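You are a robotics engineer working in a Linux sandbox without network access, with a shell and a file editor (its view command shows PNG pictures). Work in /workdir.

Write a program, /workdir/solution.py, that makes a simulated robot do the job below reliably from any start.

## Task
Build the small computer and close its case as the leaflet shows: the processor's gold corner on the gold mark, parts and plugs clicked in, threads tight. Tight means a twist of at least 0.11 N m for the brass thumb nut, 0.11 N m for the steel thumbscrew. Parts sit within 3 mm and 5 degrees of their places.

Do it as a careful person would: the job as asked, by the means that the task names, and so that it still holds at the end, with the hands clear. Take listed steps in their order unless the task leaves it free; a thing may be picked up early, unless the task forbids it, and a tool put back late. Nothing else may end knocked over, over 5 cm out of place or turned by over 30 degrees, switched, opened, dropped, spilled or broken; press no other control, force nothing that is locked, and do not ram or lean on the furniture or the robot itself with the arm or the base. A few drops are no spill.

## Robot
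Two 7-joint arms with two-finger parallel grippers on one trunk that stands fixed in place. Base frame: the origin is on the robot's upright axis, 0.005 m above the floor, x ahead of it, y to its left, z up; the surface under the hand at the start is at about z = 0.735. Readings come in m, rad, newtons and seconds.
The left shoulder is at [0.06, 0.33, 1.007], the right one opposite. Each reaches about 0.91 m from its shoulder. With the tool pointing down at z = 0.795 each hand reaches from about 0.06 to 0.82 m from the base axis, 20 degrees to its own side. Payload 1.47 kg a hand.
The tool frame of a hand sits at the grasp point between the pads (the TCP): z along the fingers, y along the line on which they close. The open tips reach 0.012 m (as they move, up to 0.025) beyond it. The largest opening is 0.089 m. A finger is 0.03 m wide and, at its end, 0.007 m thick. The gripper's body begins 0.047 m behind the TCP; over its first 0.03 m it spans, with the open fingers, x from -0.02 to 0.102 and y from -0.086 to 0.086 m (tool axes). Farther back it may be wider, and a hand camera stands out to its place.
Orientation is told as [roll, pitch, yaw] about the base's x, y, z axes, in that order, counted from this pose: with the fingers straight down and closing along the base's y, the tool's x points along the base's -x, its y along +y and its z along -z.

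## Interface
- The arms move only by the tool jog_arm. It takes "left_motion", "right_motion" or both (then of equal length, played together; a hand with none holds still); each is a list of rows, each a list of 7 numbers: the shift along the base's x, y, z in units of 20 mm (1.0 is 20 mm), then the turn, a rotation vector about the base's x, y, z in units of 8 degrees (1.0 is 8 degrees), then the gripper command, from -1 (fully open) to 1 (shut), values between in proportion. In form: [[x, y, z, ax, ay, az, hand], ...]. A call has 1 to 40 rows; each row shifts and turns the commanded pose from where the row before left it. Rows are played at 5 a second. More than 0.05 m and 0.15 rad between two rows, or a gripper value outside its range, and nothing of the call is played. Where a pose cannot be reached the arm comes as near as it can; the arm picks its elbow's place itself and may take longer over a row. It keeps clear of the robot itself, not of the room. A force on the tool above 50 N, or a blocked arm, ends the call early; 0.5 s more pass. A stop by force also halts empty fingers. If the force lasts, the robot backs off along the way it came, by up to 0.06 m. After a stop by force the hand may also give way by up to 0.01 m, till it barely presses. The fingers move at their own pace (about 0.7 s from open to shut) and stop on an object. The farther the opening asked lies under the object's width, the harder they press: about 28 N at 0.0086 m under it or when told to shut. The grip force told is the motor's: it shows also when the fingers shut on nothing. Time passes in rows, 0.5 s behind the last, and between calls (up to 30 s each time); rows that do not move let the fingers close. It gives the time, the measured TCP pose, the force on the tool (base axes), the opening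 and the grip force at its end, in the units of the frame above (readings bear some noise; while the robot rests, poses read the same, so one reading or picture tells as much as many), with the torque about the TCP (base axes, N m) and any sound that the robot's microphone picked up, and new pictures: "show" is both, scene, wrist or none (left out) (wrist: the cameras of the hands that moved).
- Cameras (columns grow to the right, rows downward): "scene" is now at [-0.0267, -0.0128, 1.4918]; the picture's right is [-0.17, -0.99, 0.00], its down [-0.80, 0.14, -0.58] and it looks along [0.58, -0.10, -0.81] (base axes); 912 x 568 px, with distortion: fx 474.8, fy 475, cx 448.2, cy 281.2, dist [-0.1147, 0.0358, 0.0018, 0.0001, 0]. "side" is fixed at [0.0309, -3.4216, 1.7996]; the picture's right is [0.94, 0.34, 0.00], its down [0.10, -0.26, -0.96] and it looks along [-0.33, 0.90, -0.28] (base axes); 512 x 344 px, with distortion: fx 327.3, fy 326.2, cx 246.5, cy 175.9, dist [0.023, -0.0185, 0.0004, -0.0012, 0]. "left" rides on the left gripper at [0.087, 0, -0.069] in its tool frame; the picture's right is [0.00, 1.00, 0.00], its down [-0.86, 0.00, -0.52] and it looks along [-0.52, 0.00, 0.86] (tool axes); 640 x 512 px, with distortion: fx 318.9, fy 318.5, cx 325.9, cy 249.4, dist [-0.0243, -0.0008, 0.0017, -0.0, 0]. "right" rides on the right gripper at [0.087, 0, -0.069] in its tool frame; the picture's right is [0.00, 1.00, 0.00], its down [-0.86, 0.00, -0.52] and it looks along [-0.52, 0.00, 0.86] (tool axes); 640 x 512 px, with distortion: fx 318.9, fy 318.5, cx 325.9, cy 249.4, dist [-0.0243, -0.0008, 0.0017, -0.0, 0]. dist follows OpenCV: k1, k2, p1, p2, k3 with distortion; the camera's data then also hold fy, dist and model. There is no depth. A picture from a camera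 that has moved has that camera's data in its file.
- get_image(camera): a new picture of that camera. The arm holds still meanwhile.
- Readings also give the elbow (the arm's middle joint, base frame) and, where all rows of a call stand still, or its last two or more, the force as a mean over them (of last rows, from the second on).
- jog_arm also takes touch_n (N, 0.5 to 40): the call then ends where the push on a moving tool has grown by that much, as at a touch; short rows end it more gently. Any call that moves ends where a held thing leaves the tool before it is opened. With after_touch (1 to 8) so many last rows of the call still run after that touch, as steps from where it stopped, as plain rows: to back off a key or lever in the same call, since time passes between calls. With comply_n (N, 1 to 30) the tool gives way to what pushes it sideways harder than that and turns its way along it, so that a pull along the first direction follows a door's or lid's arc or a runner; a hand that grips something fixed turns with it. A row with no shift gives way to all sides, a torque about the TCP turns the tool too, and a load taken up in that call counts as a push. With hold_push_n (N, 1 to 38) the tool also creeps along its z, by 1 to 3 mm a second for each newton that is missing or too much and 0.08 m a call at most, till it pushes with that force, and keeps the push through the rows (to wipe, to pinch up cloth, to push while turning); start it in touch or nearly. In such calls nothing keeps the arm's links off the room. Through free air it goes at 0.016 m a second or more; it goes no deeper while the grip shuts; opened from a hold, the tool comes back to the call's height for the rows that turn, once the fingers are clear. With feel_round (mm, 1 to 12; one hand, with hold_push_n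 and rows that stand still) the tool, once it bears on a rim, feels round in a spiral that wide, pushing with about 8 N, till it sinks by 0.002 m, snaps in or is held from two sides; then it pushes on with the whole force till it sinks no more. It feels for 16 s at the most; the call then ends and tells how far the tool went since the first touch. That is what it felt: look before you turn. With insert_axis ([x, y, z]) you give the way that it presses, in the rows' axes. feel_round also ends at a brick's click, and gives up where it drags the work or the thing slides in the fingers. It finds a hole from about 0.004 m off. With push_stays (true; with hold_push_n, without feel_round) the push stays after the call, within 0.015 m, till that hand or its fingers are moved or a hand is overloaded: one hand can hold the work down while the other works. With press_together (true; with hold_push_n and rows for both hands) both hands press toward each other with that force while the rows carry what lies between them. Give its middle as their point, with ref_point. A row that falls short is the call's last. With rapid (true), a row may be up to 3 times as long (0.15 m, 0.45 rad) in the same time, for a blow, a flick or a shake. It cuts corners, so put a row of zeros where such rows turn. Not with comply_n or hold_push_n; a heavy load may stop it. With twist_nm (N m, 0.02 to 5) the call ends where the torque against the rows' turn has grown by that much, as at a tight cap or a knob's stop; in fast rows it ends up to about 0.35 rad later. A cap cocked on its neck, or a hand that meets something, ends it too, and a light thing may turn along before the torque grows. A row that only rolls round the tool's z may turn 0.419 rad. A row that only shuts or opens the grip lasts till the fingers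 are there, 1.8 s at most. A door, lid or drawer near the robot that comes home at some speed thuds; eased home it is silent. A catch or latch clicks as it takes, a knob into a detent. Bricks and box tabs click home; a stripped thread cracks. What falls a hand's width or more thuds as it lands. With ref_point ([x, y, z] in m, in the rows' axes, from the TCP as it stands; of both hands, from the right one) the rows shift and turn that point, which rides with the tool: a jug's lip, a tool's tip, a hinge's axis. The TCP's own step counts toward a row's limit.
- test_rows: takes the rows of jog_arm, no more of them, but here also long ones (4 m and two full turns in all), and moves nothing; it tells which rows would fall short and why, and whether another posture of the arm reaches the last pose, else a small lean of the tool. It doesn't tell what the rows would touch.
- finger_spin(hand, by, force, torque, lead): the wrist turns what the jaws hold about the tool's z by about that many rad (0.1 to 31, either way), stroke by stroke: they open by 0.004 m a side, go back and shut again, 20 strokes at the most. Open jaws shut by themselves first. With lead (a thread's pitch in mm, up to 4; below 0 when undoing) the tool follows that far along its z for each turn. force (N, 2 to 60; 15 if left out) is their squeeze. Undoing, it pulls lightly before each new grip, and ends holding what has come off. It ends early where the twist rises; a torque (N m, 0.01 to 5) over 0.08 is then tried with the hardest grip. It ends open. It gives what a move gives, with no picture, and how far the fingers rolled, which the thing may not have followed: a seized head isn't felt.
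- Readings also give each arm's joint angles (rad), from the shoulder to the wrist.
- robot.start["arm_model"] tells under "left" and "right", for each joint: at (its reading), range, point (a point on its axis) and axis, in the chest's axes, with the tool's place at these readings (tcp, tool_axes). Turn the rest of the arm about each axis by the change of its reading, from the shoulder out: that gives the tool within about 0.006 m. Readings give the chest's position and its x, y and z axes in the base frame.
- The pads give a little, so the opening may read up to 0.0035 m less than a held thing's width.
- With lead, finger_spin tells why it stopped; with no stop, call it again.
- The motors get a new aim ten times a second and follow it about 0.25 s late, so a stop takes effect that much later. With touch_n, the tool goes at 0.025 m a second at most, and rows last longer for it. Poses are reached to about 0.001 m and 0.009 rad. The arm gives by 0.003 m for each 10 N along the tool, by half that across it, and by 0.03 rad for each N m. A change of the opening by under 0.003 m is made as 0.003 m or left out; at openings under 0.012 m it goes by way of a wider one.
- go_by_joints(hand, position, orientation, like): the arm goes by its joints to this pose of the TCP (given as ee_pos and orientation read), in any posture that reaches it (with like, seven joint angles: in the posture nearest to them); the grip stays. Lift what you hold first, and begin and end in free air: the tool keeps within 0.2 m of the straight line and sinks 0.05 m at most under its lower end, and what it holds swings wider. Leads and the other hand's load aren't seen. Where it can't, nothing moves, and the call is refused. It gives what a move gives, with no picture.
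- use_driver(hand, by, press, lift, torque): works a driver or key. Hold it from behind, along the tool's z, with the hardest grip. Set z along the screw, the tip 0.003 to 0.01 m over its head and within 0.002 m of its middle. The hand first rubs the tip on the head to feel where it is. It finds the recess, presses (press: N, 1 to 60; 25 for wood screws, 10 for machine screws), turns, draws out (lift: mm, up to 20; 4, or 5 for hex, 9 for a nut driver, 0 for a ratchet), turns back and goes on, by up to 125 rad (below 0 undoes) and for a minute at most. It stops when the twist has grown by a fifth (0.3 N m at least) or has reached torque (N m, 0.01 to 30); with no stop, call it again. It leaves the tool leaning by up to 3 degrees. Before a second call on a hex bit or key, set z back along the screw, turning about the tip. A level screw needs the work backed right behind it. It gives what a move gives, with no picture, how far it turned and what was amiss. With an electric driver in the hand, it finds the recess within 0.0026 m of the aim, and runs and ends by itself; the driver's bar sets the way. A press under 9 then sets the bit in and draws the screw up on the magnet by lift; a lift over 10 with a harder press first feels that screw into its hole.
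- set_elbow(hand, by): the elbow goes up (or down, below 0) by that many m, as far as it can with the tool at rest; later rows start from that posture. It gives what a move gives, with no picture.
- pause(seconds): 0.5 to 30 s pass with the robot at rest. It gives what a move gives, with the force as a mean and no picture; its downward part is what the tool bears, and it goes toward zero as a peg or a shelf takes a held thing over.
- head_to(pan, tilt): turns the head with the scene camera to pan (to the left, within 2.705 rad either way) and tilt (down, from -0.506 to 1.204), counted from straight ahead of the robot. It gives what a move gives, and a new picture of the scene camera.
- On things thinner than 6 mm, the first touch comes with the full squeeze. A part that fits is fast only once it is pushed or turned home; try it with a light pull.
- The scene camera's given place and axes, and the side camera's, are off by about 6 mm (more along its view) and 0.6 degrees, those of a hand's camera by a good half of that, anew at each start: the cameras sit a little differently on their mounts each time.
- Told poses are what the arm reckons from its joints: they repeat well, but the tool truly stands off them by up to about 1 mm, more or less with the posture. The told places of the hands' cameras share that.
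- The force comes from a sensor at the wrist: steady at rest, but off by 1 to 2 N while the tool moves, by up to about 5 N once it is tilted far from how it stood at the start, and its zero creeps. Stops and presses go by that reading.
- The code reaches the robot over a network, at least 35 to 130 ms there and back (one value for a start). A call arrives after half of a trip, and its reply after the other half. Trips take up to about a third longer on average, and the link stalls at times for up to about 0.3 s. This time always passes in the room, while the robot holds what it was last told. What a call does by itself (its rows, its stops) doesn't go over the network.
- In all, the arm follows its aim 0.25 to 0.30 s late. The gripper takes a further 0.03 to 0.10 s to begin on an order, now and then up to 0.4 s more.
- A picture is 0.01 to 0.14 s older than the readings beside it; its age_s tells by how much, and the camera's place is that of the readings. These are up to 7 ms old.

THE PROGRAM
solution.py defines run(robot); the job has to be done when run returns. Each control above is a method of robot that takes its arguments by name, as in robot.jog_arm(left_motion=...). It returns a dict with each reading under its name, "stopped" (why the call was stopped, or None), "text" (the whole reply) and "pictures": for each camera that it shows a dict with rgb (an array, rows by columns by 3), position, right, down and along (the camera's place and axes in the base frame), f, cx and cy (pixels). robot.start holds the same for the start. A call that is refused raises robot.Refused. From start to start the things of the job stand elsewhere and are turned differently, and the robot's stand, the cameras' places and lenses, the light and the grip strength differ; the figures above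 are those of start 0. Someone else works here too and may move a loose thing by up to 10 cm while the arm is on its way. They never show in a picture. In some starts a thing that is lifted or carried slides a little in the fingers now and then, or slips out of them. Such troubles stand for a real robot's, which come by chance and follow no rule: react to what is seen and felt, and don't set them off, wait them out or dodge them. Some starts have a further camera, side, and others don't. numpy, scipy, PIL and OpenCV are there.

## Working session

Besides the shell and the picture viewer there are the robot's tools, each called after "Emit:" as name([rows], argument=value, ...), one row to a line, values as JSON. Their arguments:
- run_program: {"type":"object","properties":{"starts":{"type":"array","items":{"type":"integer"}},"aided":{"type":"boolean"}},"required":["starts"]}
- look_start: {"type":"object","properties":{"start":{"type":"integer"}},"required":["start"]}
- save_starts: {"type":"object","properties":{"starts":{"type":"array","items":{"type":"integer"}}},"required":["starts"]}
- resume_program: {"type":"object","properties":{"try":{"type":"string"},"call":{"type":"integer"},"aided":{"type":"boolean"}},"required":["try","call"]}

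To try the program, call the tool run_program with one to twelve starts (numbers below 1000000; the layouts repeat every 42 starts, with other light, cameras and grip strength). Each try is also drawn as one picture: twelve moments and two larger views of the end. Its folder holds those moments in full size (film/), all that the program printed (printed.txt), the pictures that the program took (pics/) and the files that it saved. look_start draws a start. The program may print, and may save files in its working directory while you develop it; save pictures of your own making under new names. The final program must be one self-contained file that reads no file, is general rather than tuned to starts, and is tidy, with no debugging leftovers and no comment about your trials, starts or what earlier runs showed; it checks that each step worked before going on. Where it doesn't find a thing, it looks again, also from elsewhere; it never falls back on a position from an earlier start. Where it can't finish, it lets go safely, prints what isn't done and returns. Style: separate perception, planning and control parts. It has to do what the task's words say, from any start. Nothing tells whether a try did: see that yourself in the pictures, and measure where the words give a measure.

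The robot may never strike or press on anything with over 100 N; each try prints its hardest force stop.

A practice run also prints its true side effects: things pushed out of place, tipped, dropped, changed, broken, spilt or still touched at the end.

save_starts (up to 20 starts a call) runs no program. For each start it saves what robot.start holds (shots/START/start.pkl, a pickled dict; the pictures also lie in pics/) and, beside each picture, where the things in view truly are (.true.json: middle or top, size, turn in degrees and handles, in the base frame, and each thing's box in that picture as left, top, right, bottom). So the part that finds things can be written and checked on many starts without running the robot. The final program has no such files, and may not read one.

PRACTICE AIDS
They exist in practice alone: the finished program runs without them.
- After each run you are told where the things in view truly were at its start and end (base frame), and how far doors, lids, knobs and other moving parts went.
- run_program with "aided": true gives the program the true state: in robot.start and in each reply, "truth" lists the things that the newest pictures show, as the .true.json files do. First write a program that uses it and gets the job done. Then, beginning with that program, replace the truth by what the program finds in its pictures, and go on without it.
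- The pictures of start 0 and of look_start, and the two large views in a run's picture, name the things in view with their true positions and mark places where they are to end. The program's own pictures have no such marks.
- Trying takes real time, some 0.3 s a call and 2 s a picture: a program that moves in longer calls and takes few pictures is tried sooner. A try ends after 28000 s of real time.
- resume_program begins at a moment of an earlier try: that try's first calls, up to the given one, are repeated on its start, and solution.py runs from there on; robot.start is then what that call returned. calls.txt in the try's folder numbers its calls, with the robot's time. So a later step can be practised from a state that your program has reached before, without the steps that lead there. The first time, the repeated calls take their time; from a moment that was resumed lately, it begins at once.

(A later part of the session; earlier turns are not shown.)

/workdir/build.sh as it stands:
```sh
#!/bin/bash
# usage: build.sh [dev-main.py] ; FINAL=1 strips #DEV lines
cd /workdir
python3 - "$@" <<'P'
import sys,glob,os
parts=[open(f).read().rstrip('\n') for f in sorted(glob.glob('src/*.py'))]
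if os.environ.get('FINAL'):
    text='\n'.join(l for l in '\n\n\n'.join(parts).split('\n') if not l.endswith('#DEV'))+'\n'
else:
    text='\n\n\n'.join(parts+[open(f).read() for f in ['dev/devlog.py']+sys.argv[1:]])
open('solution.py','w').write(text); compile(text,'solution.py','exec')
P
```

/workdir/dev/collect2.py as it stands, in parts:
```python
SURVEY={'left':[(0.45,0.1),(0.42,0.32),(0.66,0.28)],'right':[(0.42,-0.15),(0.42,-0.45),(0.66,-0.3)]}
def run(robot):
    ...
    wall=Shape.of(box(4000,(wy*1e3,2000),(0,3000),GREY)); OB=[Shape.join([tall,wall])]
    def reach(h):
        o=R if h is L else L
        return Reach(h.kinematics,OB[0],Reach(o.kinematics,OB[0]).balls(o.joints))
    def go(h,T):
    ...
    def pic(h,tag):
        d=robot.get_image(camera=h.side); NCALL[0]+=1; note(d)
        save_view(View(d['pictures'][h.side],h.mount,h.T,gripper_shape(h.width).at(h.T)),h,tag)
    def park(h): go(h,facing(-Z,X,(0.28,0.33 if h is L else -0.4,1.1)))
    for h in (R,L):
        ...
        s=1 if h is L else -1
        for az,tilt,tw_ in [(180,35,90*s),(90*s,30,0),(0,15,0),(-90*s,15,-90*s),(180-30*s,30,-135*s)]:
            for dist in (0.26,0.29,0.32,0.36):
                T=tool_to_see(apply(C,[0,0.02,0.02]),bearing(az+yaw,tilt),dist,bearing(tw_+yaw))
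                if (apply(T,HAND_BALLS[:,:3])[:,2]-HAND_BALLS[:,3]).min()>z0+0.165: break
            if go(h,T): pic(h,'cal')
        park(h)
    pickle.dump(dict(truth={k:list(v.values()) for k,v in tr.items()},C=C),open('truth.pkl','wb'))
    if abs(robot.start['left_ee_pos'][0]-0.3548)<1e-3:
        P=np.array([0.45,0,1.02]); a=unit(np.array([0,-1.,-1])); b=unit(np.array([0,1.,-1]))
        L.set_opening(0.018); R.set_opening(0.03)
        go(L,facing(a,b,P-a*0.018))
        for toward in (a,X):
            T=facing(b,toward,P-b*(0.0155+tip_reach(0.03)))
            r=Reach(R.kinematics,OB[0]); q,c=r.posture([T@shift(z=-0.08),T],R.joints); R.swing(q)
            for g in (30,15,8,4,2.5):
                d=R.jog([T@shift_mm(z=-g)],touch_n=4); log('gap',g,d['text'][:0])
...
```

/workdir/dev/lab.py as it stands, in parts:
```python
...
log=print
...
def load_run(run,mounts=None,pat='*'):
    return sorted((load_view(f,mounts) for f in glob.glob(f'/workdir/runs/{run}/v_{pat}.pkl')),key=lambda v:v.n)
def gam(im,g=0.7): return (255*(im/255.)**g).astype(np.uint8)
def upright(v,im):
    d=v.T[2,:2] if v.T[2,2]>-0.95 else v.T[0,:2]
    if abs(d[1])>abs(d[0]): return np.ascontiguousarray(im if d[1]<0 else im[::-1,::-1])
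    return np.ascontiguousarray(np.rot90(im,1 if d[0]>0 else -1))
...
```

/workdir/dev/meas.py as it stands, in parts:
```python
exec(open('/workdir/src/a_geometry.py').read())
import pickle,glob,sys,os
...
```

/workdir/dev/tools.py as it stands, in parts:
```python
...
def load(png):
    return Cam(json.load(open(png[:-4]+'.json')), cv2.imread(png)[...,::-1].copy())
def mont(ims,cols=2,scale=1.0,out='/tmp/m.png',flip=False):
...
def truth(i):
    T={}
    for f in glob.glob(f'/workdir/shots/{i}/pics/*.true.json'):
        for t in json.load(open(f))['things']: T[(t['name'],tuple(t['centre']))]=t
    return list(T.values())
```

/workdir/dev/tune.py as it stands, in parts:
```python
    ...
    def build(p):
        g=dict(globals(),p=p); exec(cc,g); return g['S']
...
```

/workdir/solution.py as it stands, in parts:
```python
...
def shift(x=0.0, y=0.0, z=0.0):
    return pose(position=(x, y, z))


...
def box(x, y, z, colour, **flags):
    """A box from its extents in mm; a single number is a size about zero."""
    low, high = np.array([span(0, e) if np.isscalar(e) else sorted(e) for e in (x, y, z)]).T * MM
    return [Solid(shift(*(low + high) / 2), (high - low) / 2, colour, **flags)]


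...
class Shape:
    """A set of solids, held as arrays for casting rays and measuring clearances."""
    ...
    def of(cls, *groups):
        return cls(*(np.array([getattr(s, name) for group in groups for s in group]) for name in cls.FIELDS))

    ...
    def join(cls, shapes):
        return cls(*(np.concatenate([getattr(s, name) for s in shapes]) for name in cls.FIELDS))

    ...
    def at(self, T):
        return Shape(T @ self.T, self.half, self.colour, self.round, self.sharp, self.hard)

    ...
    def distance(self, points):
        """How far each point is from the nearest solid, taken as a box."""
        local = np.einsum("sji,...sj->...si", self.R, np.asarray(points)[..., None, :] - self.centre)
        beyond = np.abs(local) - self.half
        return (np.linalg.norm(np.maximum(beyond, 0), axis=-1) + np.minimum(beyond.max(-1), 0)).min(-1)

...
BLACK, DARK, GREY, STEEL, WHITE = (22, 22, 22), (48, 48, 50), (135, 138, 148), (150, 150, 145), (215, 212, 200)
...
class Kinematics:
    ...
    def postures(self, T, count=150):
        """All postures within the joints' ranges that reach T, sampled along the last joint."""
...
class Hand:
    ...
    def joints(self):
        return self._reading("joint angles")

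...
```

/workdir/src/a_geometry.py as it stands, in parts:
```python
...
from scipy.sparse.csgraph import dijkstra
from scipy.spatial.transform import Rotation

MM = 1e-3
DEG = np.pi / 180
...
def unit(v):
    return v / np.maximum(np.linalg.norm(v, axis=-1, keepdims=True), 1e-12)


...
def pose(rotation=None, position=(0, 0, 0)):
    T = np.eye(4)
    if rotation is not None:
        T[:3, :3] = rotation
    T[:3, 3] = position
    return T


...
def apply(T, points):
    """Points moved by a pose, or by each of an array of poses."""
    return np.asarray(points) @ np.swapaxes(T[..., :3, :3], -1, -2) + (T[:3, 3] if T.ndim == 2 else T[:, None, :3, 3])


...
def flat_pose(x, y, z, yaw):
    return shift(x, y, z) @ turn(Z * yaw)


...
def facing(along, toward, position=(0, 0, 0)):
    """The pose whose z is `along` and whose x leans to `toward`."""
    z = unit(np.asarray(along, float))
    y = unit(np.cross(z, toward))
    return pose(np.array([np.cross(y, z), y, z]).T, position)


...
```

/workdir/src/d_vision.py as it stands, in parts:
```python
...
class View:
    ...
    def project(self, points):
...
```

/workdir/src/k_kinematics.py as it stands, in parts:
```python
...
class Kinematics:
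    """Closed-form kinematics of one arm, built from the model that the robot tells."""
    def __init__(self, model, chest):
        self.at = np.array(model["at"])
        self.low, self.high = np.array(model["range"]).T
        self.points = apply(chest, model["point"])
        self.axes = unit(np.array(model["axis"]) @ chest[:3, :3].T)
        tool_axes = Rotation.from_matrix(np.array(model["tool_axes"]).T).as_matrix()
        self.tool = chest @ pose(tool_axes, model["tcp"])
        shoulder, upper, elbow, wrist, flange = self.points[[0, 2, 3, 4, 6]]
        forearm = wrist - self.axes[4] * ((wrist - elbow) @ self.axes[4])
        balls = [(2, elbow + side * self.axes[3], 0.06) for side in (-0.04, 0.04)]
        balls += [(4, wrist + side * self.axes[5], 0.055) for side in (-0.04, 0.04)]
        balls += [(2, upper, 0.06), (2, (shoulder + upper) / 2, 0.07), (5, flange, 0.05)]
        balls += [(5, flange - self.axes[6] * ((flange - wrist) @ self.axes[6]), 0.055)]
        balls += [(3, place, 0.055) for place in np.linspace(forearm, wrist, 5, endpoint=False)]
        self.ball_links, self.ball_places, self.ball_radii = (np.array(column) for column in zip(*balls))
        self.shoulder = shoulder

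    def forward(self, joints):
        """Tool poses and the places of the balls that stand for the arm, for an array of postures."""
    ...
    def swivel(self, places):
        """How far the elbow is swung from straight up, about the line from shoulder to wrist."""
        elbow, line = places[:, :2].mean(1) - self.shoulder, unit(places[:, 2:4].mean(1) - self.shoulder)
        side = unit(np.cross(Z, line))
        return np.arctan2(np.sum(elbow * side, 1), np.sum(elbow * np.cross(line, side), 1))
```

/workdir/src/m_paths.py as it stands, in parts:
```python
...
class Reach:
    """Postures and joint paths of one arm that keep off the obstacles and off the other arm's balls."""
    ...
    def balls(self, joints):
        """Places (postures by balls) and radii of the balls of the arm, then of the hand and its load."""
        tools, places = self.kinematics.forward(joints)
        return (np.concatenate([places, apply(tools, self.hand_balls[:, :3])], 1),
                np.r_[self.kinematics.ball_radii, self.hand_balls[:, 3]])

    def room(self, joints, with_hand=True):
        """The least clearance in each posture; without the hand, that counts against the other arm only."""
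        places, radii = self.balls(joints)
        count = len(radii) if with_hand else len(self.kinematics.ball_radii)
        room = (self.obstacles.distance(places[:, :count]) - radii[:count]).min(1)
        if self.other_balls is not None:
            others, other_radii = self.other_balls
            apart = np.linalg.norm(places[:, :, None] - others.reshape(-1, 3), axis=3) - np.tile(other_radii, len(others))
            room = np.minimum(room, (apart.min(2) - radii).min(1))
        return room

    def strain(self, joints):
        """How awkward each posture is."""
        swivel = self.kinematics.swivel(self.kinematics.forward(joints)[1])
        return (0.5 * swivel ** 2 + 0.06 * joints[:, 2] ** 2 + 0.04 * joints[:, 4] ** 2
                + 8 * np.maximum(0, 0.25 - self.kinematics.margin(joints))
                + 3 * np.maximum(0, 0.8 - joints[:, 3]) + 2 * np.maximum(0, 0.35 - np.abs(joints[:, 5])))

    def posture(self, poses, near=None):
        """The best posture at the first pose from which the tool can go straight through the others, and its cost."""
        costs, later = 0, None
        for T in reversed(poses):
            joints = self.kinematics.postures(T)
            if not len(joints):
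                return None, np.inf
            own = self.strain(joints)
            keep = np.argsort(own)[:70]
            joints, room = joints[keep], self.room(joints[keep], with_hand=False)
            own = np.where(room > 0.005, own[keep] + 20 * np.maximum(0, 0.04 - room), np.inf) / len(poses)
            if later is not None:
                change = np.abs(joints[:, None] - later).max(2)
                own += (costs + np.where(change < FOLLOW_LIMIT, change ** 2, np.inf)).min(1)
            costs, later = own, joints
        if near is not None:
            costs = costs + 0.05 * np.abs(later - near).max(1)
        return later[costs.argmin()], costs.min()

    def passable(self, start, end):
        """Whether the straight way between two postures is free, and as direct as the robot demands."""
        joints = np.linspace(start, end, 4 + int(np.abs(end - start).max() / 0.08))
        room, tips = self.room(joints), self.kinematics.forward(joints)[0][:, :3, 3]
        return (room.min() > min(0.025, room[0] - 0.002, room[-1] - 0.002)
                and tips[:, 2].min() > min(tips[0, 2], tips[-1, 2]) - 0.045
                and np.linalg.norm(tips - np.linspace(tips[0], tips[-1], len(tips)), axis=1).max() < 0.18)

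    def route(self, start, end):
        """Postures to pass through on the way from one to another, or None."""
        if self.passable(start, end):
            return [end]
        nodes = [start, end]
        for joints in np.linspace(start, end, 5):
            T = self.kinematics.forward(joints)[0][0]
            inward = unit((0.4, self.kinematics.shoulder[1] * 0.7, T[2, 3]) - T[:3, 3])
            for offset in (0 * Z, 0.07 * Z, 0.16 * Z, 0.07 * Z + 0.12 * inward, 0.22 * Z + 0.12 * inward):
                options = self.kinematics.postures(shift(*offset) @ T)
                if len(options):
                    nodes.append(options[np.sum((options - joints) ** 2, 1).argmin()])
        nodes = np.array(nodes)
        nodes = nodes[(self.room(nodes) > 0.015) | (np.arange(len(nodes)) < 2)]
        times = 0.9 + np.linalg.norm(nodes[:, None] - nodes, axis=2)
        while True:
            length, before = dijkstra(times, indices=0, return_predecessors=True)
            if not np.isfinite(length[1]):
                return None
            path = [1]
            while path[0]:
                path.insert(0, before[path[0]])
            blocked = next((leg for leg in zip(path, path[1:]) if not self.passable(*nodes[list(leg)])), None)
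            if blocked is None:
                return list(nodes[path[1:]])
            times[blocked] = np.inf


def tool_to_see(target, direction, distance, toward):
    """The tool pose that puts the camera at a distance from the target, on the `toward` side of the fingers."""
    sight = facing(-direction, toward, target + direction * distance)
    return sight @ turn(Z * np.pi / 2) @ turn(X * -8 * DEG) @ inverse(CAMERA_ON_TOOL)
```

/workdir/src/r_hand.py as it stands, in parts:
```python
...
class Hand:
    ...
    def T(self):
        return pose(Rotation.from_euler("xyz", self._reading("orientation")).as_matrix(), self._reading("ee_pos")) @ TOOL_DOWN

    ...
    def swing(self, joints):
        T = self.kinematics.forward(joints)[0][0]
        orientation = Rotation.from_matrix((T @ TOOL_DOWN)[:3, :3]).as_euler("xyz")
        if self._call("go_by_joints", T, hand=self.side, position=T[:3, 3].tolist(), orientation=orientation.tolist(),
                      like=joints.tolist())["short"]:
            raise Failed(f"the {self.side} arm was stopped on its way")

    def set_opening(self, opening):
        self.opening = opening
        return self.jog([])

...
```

View /tmp/m.png

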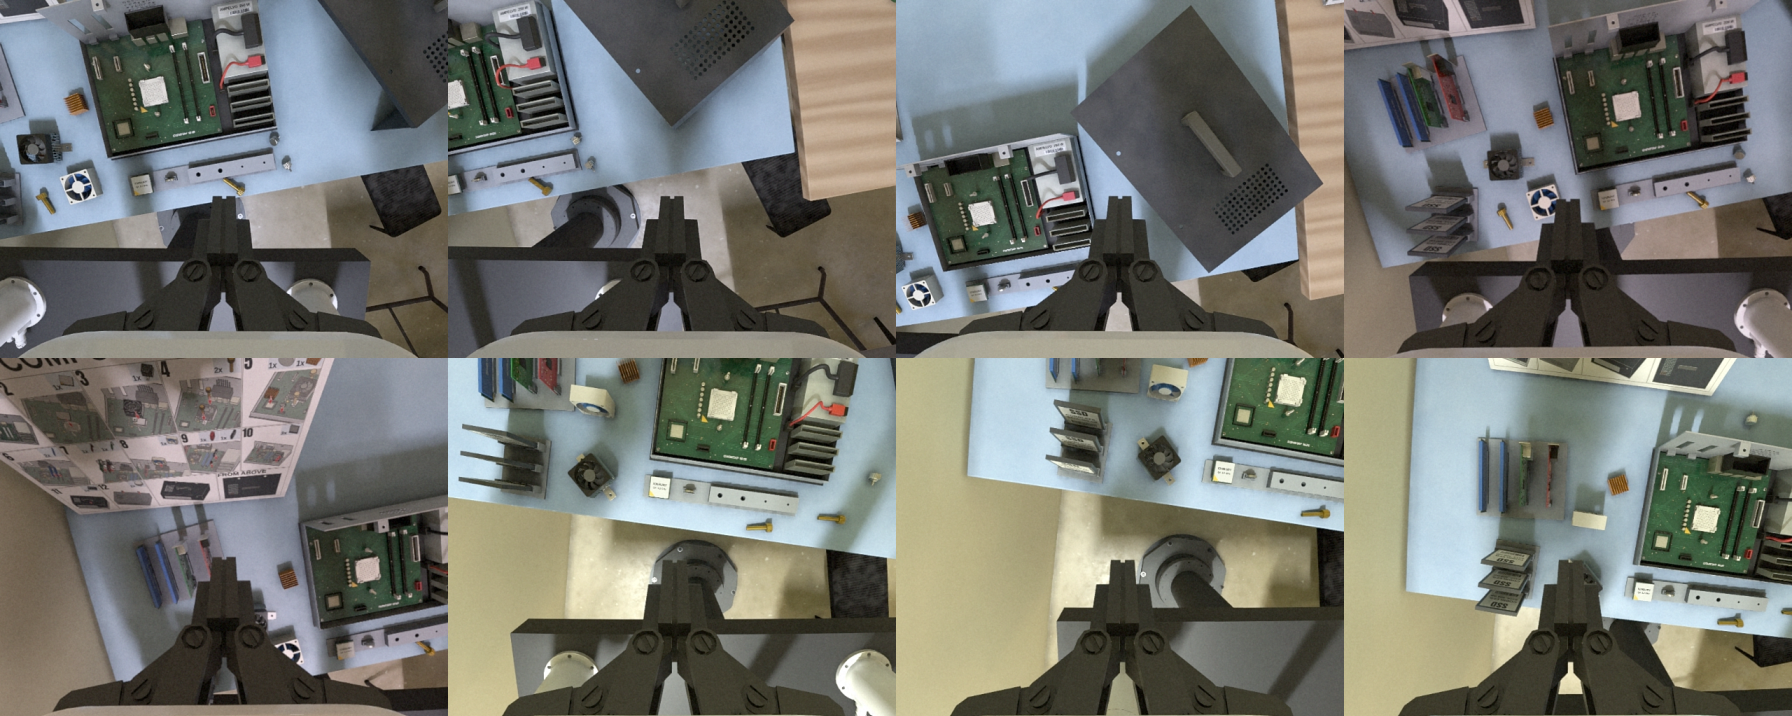

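```bash
cd /workdir && python3 - <<'E'
exec(open('dev/lab.py').read())
def rect(v,z,s=2):
    x,y=np.meshgrid(np.arange(1100,-100,-s)*MM,np.arange(800,-100,-s)*MM,indexing='ij')
    uv=v.project(np.stack([x,y,x*0+z],-1)).astype(np.float32); return cv2.remap(gam(v.rgb[...,::-1]),uv,None,cv2.INTER_LINEAR)
ims=[]
import re
for i,z in ((9,0.730),(2,0.743)):
    V=[v for v in load_run(f'006_start{i}') if v.tag=='survey' and v.side=='left']; im=rect(V[0],z)
    d=pickle.load(open(f'shots/{i}/start.pkl','rb')); K=Kinematics(d['arm_model']['left'],pose(np.array(d['chest axes']).T,d['chest position']))
    q=V[0].q+(np.array([0.06,-0.93,-0.01,2.54,-0.03,1.13,0.06])-V[0].q)*np.linspace(0,1,100)[:,None]; T,P=K.forward(q); k=np.argmin(abs(T[:,1,3]-0.21)); print(q[k],d['left_joint angles'],d['left_elbow'],d['left_ee_pos'])
    for p,r in zip(P[k],K.ball_radii): cv2.circle(im,(int((0.8-p[1])*500),int((1.1-p[0])*500)),int(r*500),(0,0,255),1)
    for p,r in zip(K.forward(d['left_joint angles'])[1][0],K.ball_radii): cv2.circle(im,(int((0.8-p[1])*500),int((1.1-p[0])*500)),int(r*500),(0,255,0),1)
    for t in range(-1,12): cv2.line(im,(0,550-t*50),(8,550-t*50),(0,255,255)); cv2.line(im,(400-t*50,0),(400-t*50,8),(0,255,255))
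    ims.append(im)
mont(ims,2,1.4)
for i in range(12):
    d=pickle.load(open(f'shots/{i}/start.pkl','rb')); tr={t['name']:t for t in __import__('tools').truth(i)}
    print(i,np.array(d['left_joint angles']),np.array(d['left_elbow']),np.array(d['left_ee_pos']),np.array(d['right_ee_pos']),np.array(d['left_orientation']),tr.get('square processor',{}).get('yaw'))
E
```

```text
[ 0.37 -0.69  0.05  2.38 -0.15  1.1   0.46] [0.834, -0.188, -0.333, 1.953, -0.063, 1.368, -2.621] [0.069, 0.3461, 1.3039] [0.4417, 0.1384, 1.0642]
[ 0.37 -0.69  0.05  2.38 -0.15  1.1   0.47] [0.782, -0.145, -0.271, 1.998, -0.04, 1.285, -2.618] [0.0752, 0.335, 1.3038] [0.4457, 0.1234, 1.0343]
0 [ 1.13 -0.55 -0.46  2.13 -0.23  1.51 -2.39] [0.03 0.44 1.28] [0.35 0.17 1.09] [ 0.43 -0.17  1.02] [0. 0. 0.] -104.0
1 [ 0.7  -0.14 -0.19  1.98 -0.03  1.3  -2.63] [0.07 0.33 1.3 ] [0.45 0.12 1.04] [ 0.41 -0.22  1.07] [ 0. -0.  0.] -100.0
2 [ 0.78 -0.14 -0.27  2.   -0.04  1.28 -2.62] [0.08 0.34 1.3 ] [0.45 0.12 1.03] [ 0.42 -0.19  1.01] [ 0.  0. -0.] -81.0
3 [ 1.44 -0.77 -0.76  2.04 -0.5   1.7  -2.37] [0.07 0.51 1.24] [0.39 0.25 1.11] [ 0.45 -0.12  1.02] [-0.01  0.    0.  ] -84.0
4 [ 1.23 -0.56 -0.71  2.15 -0.36  1.44 -2.5 ] [0.05 0.46 1.28] [0.41 0.22 1.06] [ 0.36 -0.15  1.09] [ 0.  0. -0.] -74.0
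5 [ 0.76 -0.36 -0.15  2.04 -0.05  1.47 -2.51] [0.02 0.37 1.3 ] [0.37 0.13 1.09] [ 0.41 -0.21  1.03] [ 0.  0. -0.] -97.0
6 [ 1.05 -0.57 -0.4   2.13 -0.21  1.55 -2.43] [0.02 0.44 1.28] [0.35 0.18 1.1 ] [ 0.43 -0.17  1.06] [-0.  0.  0.] -98.0
7 [ 0.64 -0.35 -0.25  2.08 -0.09  1.4  -2.72] [0.02 0.37 1.3 ] [0.42 0.2  1.07] [ 0.45 -0.11  1.  ] [0. 0. 0.] -81.0
8 [-0.55 -0.27 -0.23  2.   -0.06  1.41  2.38] [0.03 0.33 1.3 ] [0.33 0.62 1.08] [ 0.45 -0.12  0.99] [0. 0. 0.] -104.0
9 [ 0.83 -0.19 -0.33  1.95 -0.06  1.37 -2.62] [0.07 0.35 1.3 ] [0.44 0.14 1.06] [ 0.59 -0.24  0.99] [0. 0. 0.] -80.0
10 [ 0.71 -0.55 -0.17  2.14 -0.09  1.55 -2.58] [-0.02  0.41  1.28] [0.34 0.19 1.11] [ 0.43 -0.18  1.03] [0. 0. 0.] -78.0
11 [ 0.55 -0.12 -0.26  2.09 -0.04  1.17 -2.84] [0.08 0.33 1.3 ] [0.48 0.21 0.99] [ 0.44 -0.14  1.02] [ 0. -0. -0.] -95.0
```

View /tmp/m.png

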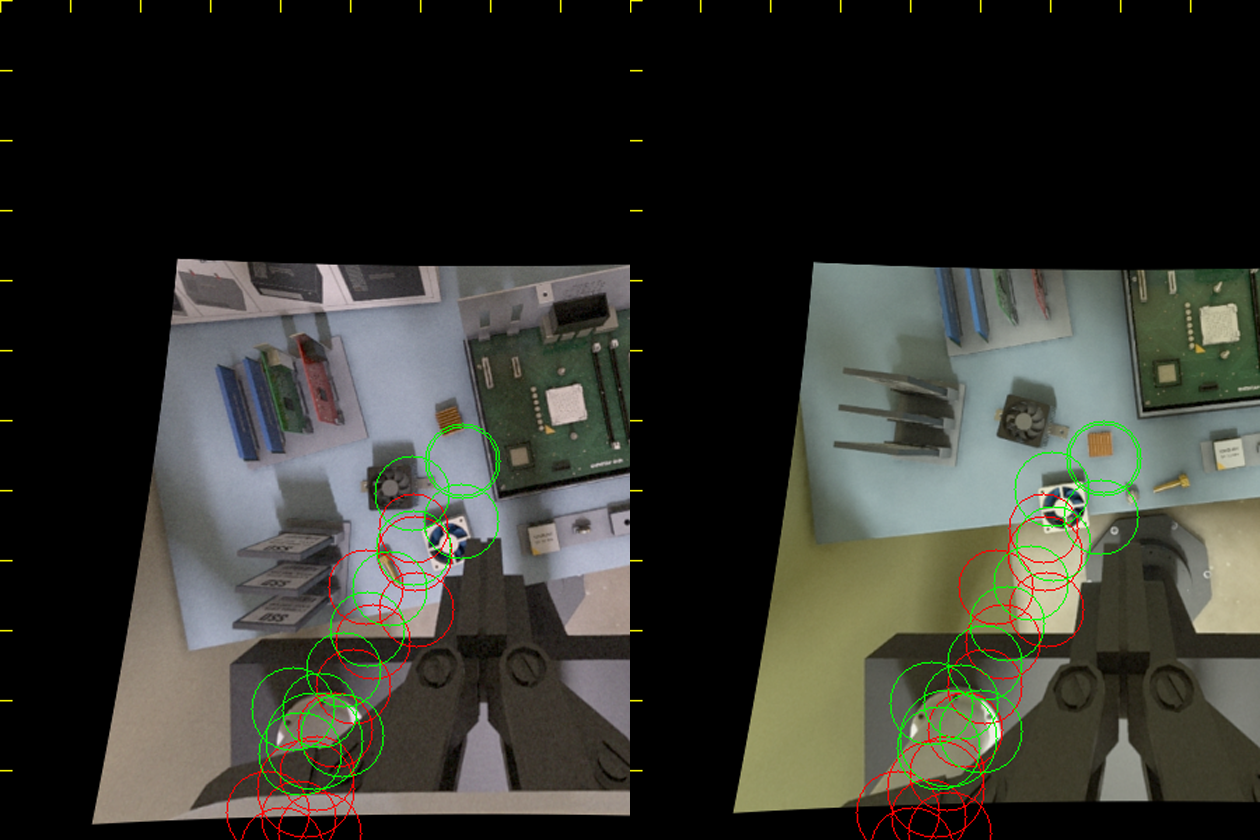

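```bash
cd /workdir && python3 - <<'E'
s=open('dev/collect2.py').read()
s=s[:s.index('    def park')]+'''    L.swing(np.array([0.64,-0.45,0.07,2.2,-0.26,1.07,0.8])); R.set_opening(0.0)
    pickle.dump(L.joints,open('q.pkl','wb'))
    tg=np.array([0.02,0.36,1.3])
    for eye in ([0.55,-0.03,1.55],[0.28,-0.02,1.65],[0.65,-0.1,1.3],[0.25,-0.2,1.4]):
        e=np.array(eye)-tg
        opts=[tool_to_see(tg,unit(e),np.linalg.norm(e),t) for t in (Z,-Z,np.cross(Z,e),-np.cross(Z,e))]
        T=min(opts,key=lambda T:reach(R).posture([T])[1])
        if go(R,T): pic(R,'arm')
'''
open('dev/exp.py','w').write(s)
E
./build.sh dev/exp.py
```

```text
(no output)
```

Emit:
run_program(starts=[9], aided=true)

```text
start 9: the program ran to its end; ended at 14 s after 8 calls; force stops 0; side effects: none; picture: runs/007_start9/film.png
truly, at the start (base frame, m): black case hood middle [0.65, -0.421, 0.806], turned 40.0 degrees; square processor middle [0.334, 0.025, 0.749], turned -80.0 degrees; low fan cooler middle [0.409, 0.228, 0.75], turned -178.0 degrees; blue memory module middle [0.51, 0.438, 0.752], turned -75.0 degrees; blue memory module middle [0.52, 0.402, 0.752], turned -75.0 degrees; green network card middle [0.534, 0.355, 0.773], turned -75.0 degrees; red sound card middle [0.545, 0.31, 0.773], turned -75.0 degrees; solid-state disk middle [0.342, 0.342, 0.785], turned -94.0 degrees; solid-state disk middle [0.302, 0.345, 0.785], turned -94.0 degrees; clock cell middle [0.344, -0.031, 0.744], turned -80.0 degrees; brass thumb nut middle [0.291, 0.239, 0.737], turned 114.0 degrees; brass thumb nut middle [0.33, -0.162, 0.739], turned -36.0 degrees; orange heat sink middle [0.496, 0.153, 0.74], turned 18.0 degrees; white case fan middle [0.331, 0.154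, 0.743], turned -73.0 degrees; black power plug middle [0.612, -0.192, 0.782], turned 100.0 degrees; red data plug middle [0.561, -0.201, 0.781], turned 154.0 degrees
truly, at the end (base frame, m): black case hood middle [0.65, -0.421, 0.806], turned 40.0 degrees; square processor middle [0.334, 0.025, 0.749], turned -80.0 degrees; low fan cooler middle [0.409, 0.228, 0.75], turned -178.0 degrees; blue memory module middle [0.51, 0.438, 0.752], turned -75.0 degrees; blue memory module middle [0.52, 0.402, 0.752], turned -75.0 degrees; green network card middle [0.534, 0.355, 0.773], turned -75.0 degrees; red sound card middle [0.545, 0.31, 0.773], turned -75.0 degrees; solid-state disk middle [0.342, 0.342, 0.785], turned -94.0 degrees; solid-state disk middle [0.302, 0.345, 0.785], turned -94.0 degrees; clock cell middle [0.344, -0.031, 0.744], turned -80.0 degrees; brass thumb nut middle [0.291, 0.239, 0.737], turned 114.0 degrees; brass thumb nut middle [0.33, -0.162, 0.739], turned -36.0 degrees; orange heat sink middle [0.496, 0.153, 0.74], turned 18.0 degrees; white case fan middle [0.331, 0.154, 0.743], turned -73.0 degrees; black power plug middle [0.612, -0.192, 0.782], turned 100.0 degrees; red data plug middle [0.561, -0.201, 0.781], turned 154.0 degrees
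```

```bash
cd /workdir && cat > /tmp/arm.py <<'E'
exec(open('/workdir/dev/lab.py').read())
d=pickle.load(open('shots/9/start.pkl','rb')); K=Kinematics(d['arm_model']['left'],pose(np.array(d['chest axes']).T,d['chest position']))
q=pickle.load(open('runs/007_start9/q.pkl','rb')); P,ra=Reach(K,None).balls(q); ims=[]
for v in load_run('007_start9'):
    im=gam(v.rgb[...,::-1],1.0).copy()
    for p,r in zip(P[0],ra):
        F=facing(p-v.eye,X+.1*Y,p); a=np.linspace(0,6.28,30); cv2.polylines(im,[v.project(apply(F,np.c_[np.cos(a),np.sin(a),0*a]*r)).astype(np.int32)],True,(0,0,255),1)
    ims.append(upright(v,im[60:420,140:500]))
mont(ims,4,1.2)
E
python3 /tmp/arm.py
```

```text
(no output)
```

View /tmp/m.png

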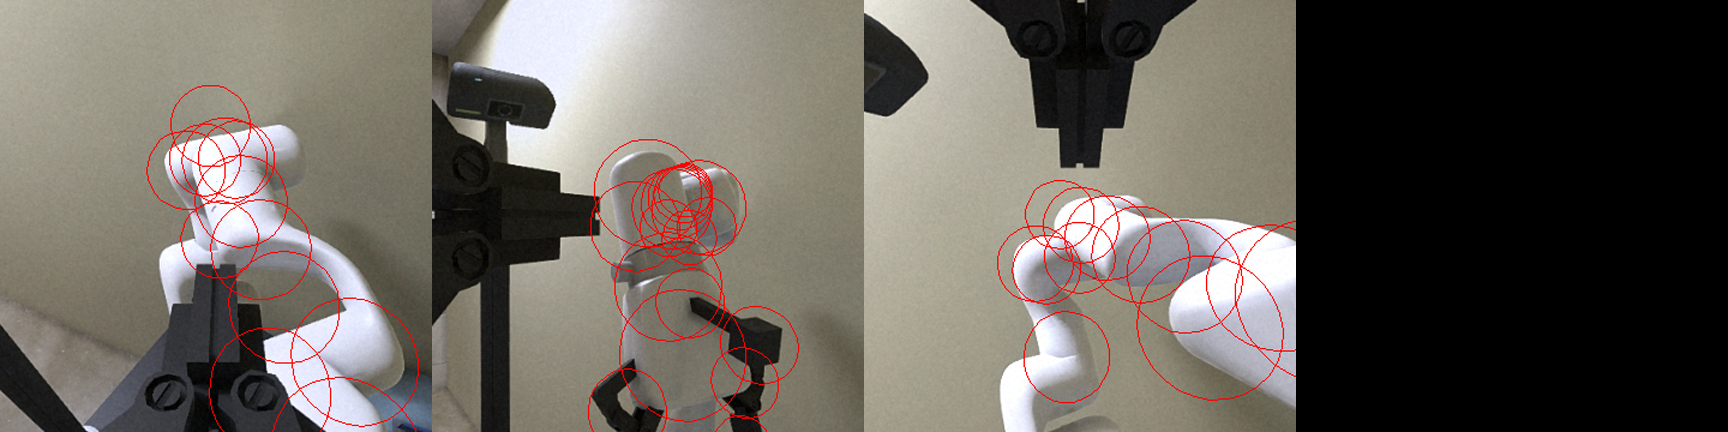

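```bash
cd /workdir && python3 - <<'E'
s=open('src/k_kinematics.py').read()
a=s.index('        forearm = wrist'); b=s.index('        self.ball_links,')
s=s[:a]+'''        hinge, ahead, across = self.axes[3], -self.axes[4], self.axes[5]
        balls = [(2, elbow, 0.06), (4, wrist, 0.055), (1, shoulder - 0.07 * self.axes[1], 0.065),
                 (2, (shoulder + upper) / 2, 0.065), (3, elbow + 0.095 * hinge, 0.06),
                 (3, wrist - 0.27 * ahead + 0.07 * hinge, 0.055), (4, wrist + 0.035 * across, 0.055),
                 (4, wrist - 0.085 * ahead + 0.035 * across, 0.05), (5, wrist - 0.02 * across, 0.055),
                 (5, flange - self.axes[6] * ((flange - wrist) @ self.axes[6]), 0.055), (5, flange, 0.05)]
        balls += [(3, wrist - back * ahead, 0.055) for back in (0.12, 0.18, 0.25)]
'''+s[b:]
s=s.replace("elbow, line = places[:, :2].mean(1) - self.shoulder, unit(places[:, 2:4].mean(1) - self.shoulder)","elbow, line = places[:, 0] - self.shoulder, unit(places[:, 1] - self.shoulder)")
open('src/k_kinematics.py','w').write(s)
E
python3 /tmp/arm.py; python3 - <<'E'
exec(open('/workdir/dev/lab.py').read())
d=pickle.load(open('shots/9/start.pkl','rb')); K=Kinematics(d['arm_model']['left'],pose(np.array(d['chest axes']).T,d['chest position']))
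for q in ([0.37,-0.69,0.05,2.38,-0.15,1.1,0.46],[0.17,-0.70,-0.1,2.25,0,1.64,0.26],[0.64,-0.49,0.07,2.26,-0.26,1.07,0.8],[-0.03,-0.87,0.02,2.34,0,1.67,0],d['left_joint angles']):
    P=K.forward(q)[1][0]; n=np.array([-np.sin(9*DEG),np.cos(9*DEG),0]); print(P[4].round(3), ((P@n+K.ball_radii).max()-n@(0.17,0.53,0)).round(3))
E
```

```text
[-0.04  0.47  1.27] 0.031
[-0.08  0.46  1.26] 0.024
[0.04 0.45 1.29] 0.005
[-0.13  0.42  1.24] -0.003
[0.12 0.43 1.3 ] -0.031
```

View /tmp/m.png

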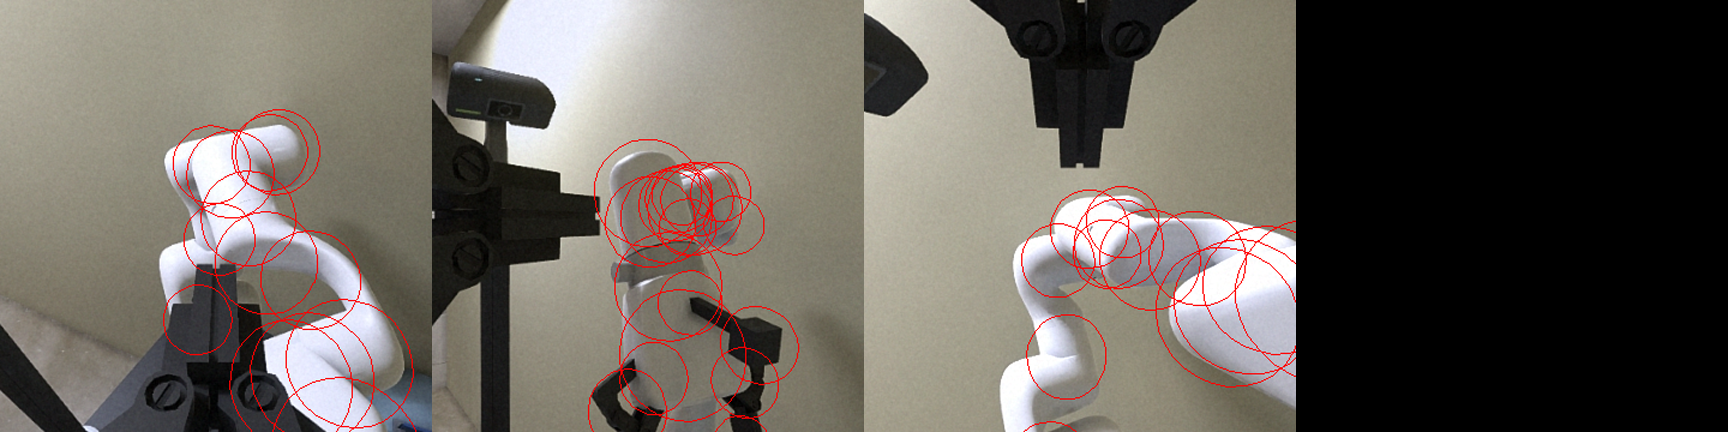

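```bash
cd /workdir
python3 - <<'E'
s=open('src/m_paths.py').read()
a=s.index('    def room('); b=s.index('    def strain')
s=s[:a]+'''    def room(self, joints, with_hand=True):
        """The clearance of each ball in each posture; without the hand, that counts against the other arm only."""
        places, radii = self.balls(joints)
        count = len(radii) if with_hand else len(self.kinematics.ball_radii)
        room = np.ones(places.shape[:2])
        room[:, :count] = self.obstacles.distance(places[:, :count])
        if self.other_balls is not None:
            others, other_radii = self.other_balls
            apart = cdist(places.reshape(-1, 3), others.reshape(-1, 3)) - np.tile(other_radii, len(others))
            room = np.minimum(room, apart.min(1).reshape(room.shape))
        return room - radii

'''+s[b:]
s=s.replace("self.room(joints[keep], with_hand=False)","self.room(joints[keep], with_hand=False).min(1)")
s=s.replace("(room.min() > min(0.025, room[0] - 0.002, room[-1] - 0.002)","(np.all(room > np.minimum(0.025, room[[0, -1]].min(0) - 0.004))")
s=s.replace("(self.room(nodes) > 0.015)","(self.room(nodes).min(1) > 0.015)")
open('src/m_paths.py','w').write(s)
s=open('src/a_geometry.py').read()
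s=s.replace("from scipy.spatial.transform","from scipy.spatial.distance import cdist\nfrom scipy.spatial.transform")
open('src/a_geometry.py','w').write(s)
s=open('dev/collect2.py').read()
s=s[:s.index("    if abs(robot.start['left_ee_pos']")]
s=s.replace("SURVEY={'left':[(0.45,0.1),(0.42,0.32),(0.66,0.28)],'right':[(0.42,-0.15),(0.42,-0.45),(0.66,-0.3)]}","SURVEY={'left':[(0.45,0.12),(0.45,0.33),(0.66,0.28)],'right':[(0.42,-0.15),(0.48,-0.45),(0.7,-0.36),(0.76,-0.08)]}")
a=s.index("    pl,ra="); b=s.index("    def reach")
s=s[:a]+'''    W=Shape.of(box(4000,(0,500),(0,3000),GREY)); OB=[Shape.join([tall,W.at(flat_pose(0.1,0.52,0,16*DEG)),W.at(flat_pose(0.65,0.52,0,-16*DEG)),Shape.of(box((-160,0),150,(0,1560),GREY))])]
'''+s[b:]
s=s.replace("(0.28,0.33 if h is L else -0.4,1.1)","(0.4,0.36 if h is L else -0.45,1.15)")
open('dev/collect2.py','w').write(s)
E
cat > dev/fake.py <<'E'
class Fake:
    class Refused(Exception): pass
    def __init__(s,i):
        s.start=pickle.load(open(f'/workdir/shots/{i}/start.pkl','rb')); s.d=dict(s.start,stopped=None); s.d.pop('arm_model')
        import sys; sys.path.insert(0,'/workdir/dev'); import tools; s.start['truth']=tools.truth(i)
    def go_by_joints(s,hand,position,orientation,like): s.d.update({hand+'_ee_pos':position,hand+'_orientation':orientation,hand+'_joint angles':like}); return dict(s.d)
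    def jog_arm(s,**k): return dict(s.d)
    def get_image(s,camera): return s.d
E
./build.sh dev/collect2.py; cd /tmp/t && python3 -c "
exec(open('/workdir/solution.py').read()); exec(open('/workdir/dev/fake.py').read())
for i in (1,3,4,6,7,8,10,11): log('go start',i,'None'); run(Fake(i))
"; grep ^go log.txt | grep -E "None|inf" | cut -c1-190;  grep ^go log.txt | sed -n 26,36p
```

```text
go start 1 None
go start 3 None
go left [ 397.1   120.   1092.37  180.    -23.13    0.  ] 0.3087420238091435 [-0.0774 -0.6715  0.5694  2.2989  0.1941  1.0627  0.3895] None cpu 0.07
go start 4 None
go start 6 None
go right [ 363.38   51.12  973.92 -142.71  -18.77 -111.77] 0.4475200343710871 [ 0.209   0.5471  1.2429  1.7678 -1.0305  1.7719 -2.8083] None cpu 0.23
go start 7 None
go start 8 None
go right [ 508.86   97.14  974.92 -142.71  -18.77 -117.77] inf [ 1.4646  0.8195 -0.7852  1.1793 -0.1671  1.4351  2.8083] None cpu 0.00
go start 10 None
go start 11 None
go right [ 405.84   83.59  972.92 -142.71  -18.77 -108.77] 1.155563921669155 [ 0.2307  0.8955  1.438   1.584  -1.3696  2.0061 -2.8493] None cpu 0.19
go right [ 427.1  -450.   1092.37  180.    -23.13    0.  ] 0.05901683557659036 [-0.3404 -0.615  -0.0403  2.3632  0.1436  1.0202 -0.4305] 1 cpu 0.01
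go right [ 647.1  -360.   1092.37  180.    -23.13    0.  ] 0.035618483905124274 [-0.2206  0.0617  0.1683  1.7514  0.0142  0.9262 -0.0615] 1 cpu 0.00
go right [ 707.1   -80.   1092.37  180.    -23.13    0.  ] 0.03256470998793129 [ 0.3948  0.5001  0.0348  1.1396 -0.1966  1.1373  0.4715] 1 cpu 0.00
go right [ 400. -450. 1150.  180.    0.    0.] 0.04295999728595036 [-0.3729 -0.3558  0.0261  1.8694  0.0091  1.6278 -0.3485] 1 cpu 0.00
go left [ 397.1   120.   1092.37  180.    -23.13    0.  ] 0.3087420238091435 [-0.0774 -0.6715  0.5694  2.2989  0.1941  1.0627  0.3895] None cpu 0.07
go left [ 397.1   330.   1092.37  180.    -23.13    0.  ] 0.16826539197081816 [-0.3421 -0.8478  0.2285  2.48    0.2593  1.1026 -0.2255] 3 cpu 0.08
go left [ 607.1   280.   1092.37  180.    -23.13    0.  ] 0.04696242387953713 [-0.2694 -0.0758  0.3604  1.902  -0.014   0.9087  0.1025] 1 cpu 0.00
go left [ 400.  360. 1150.  180.    0.    0.] 0.06820943325134415 [-0.5042 -0.4453  0.2954  1.9192  0.1261  1.6501 -0.2255] 1 cpu 0.00
go left [341.59 -13.84 981.92 142.71 -18.77 109.77] 0.4654865410066259 [-0.0702  0.4607  1.4955  1.9559 -0.9858  1.7283 -2.8083] 1 cpu 0.01
go left [421.5  159.55 959.58 147.88 -19.89  18.06] 0.28377182147807956 [-0.195  -0.6542  0.5848  2.7496  1.1573  0.611  -0.2665] 2 cpu 0.05
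go left [484.43  54.36 966.51 180.    -8.13   6.  ] 0.07274920071531357 [ 1.0107  0.0477 -0.4057  2.0214 -0.0894  0.9706  0.7585] 3 cpu 0.07
```

```bash
cd /workdir && python3 - <<'E'
s=open('src/m_paths.py').read()
a=s.index('        nodes = [start, end]'); b=s.index('def tool_to_see')
s=s[:a]+'''        nodes = [start, end]
        for arm_share, roll_share in ((0, 0), (1, 1), (0.5, 0.5), (0, 1), (1, 0), (0.5, 0), (0.5, 1)):
            joints = start + (end - start) * np.r_[[arm_share] * 6, roll_share]
            T = self.kinematics.forward(joints)[0][0]
            inward = unit((0.4, self.kinematics.shoulder[1] * 0.7, T[2, 3]) - T[:3, 3])
            for offset in (0 * Z, 0.07 * Z, 0.16 * Z, 0.07 * Z + 0.12 * inward, 0.22 * Z + 0.12 * inward):
                options = self.kinematics.postures(shift(*offset) @ T)
                if len(options):
                    options = options[np.argsort(np.sum((options - joints) ** 2, 1))[:30]]
                    nodes.append(options[np.minimum(self.room(options).min(1), 0.04).argmax()])
        nodes = np.array(nodes)
        nodes = nodes[(self.room(nodes).min(1) > 0.015) | (np.arange(len(nodes)) < 2)]
        times = 0.9 + cdist(nodes, nodes)
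        for _ in range(250):
            length, before = dijkstra(times, indices=0, return_predecessors=True)
            if not np.isfinite(length[1]):
                break
            path = [1]
            while path[0]:
                path.insert(0, before[path[0]])
            blocked = next((leg for leg in zip(path, path[1:]) if not self.passable(*nodes[list(leg)])), None)
            if blocked is None:
                return list(nodes[path[1:]])
            times[blocked] = np.inf
        return None


'''+s[b:]
open('src/m_paths.py','w').write(s)
E
./build.sh dev/collect2.py; cd /tmp/t && python3 -c "
exec(open('/workdir/solution.py').read()); exec(open('/workdir/dev/fake.py').read())
for i in (1,3,4,6,7,8,10,11): log('go start',i,'None'); run(Fake(i))
"; grep ^go log.txt | grep -E "None|inf" | cut -c1-190
```

```text
go start 1 None
go start 3 None
go right [ 330.54   91.38  981.92 -142.71  -18.77  -97.77] 0.94834478469301 [ 2.3917  0.5228 -1.2993  1.8933 -0.2321  1.1693  2.8083] None cpu 0.71
go start 4 None
go start 6 None
go start 7 None
go start 8 None
go right [ 508.86   97.14  974.92 -142.71  -18.77 -117.77] inf [ 1.4646  0.8195 -0.7852  1.1793 -0.1671  1.4351  2.8083] None cpu 0.00
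go start 10 None
go start 11 None
go right [ 405.84   83.59  972.92 -142.71  -18.77 -108.77] 1.155563921669155 [ 0.2307  0.8955  1.438   1.584  -1.3696  2.0061 -2.8493] None cpu 0.78
```

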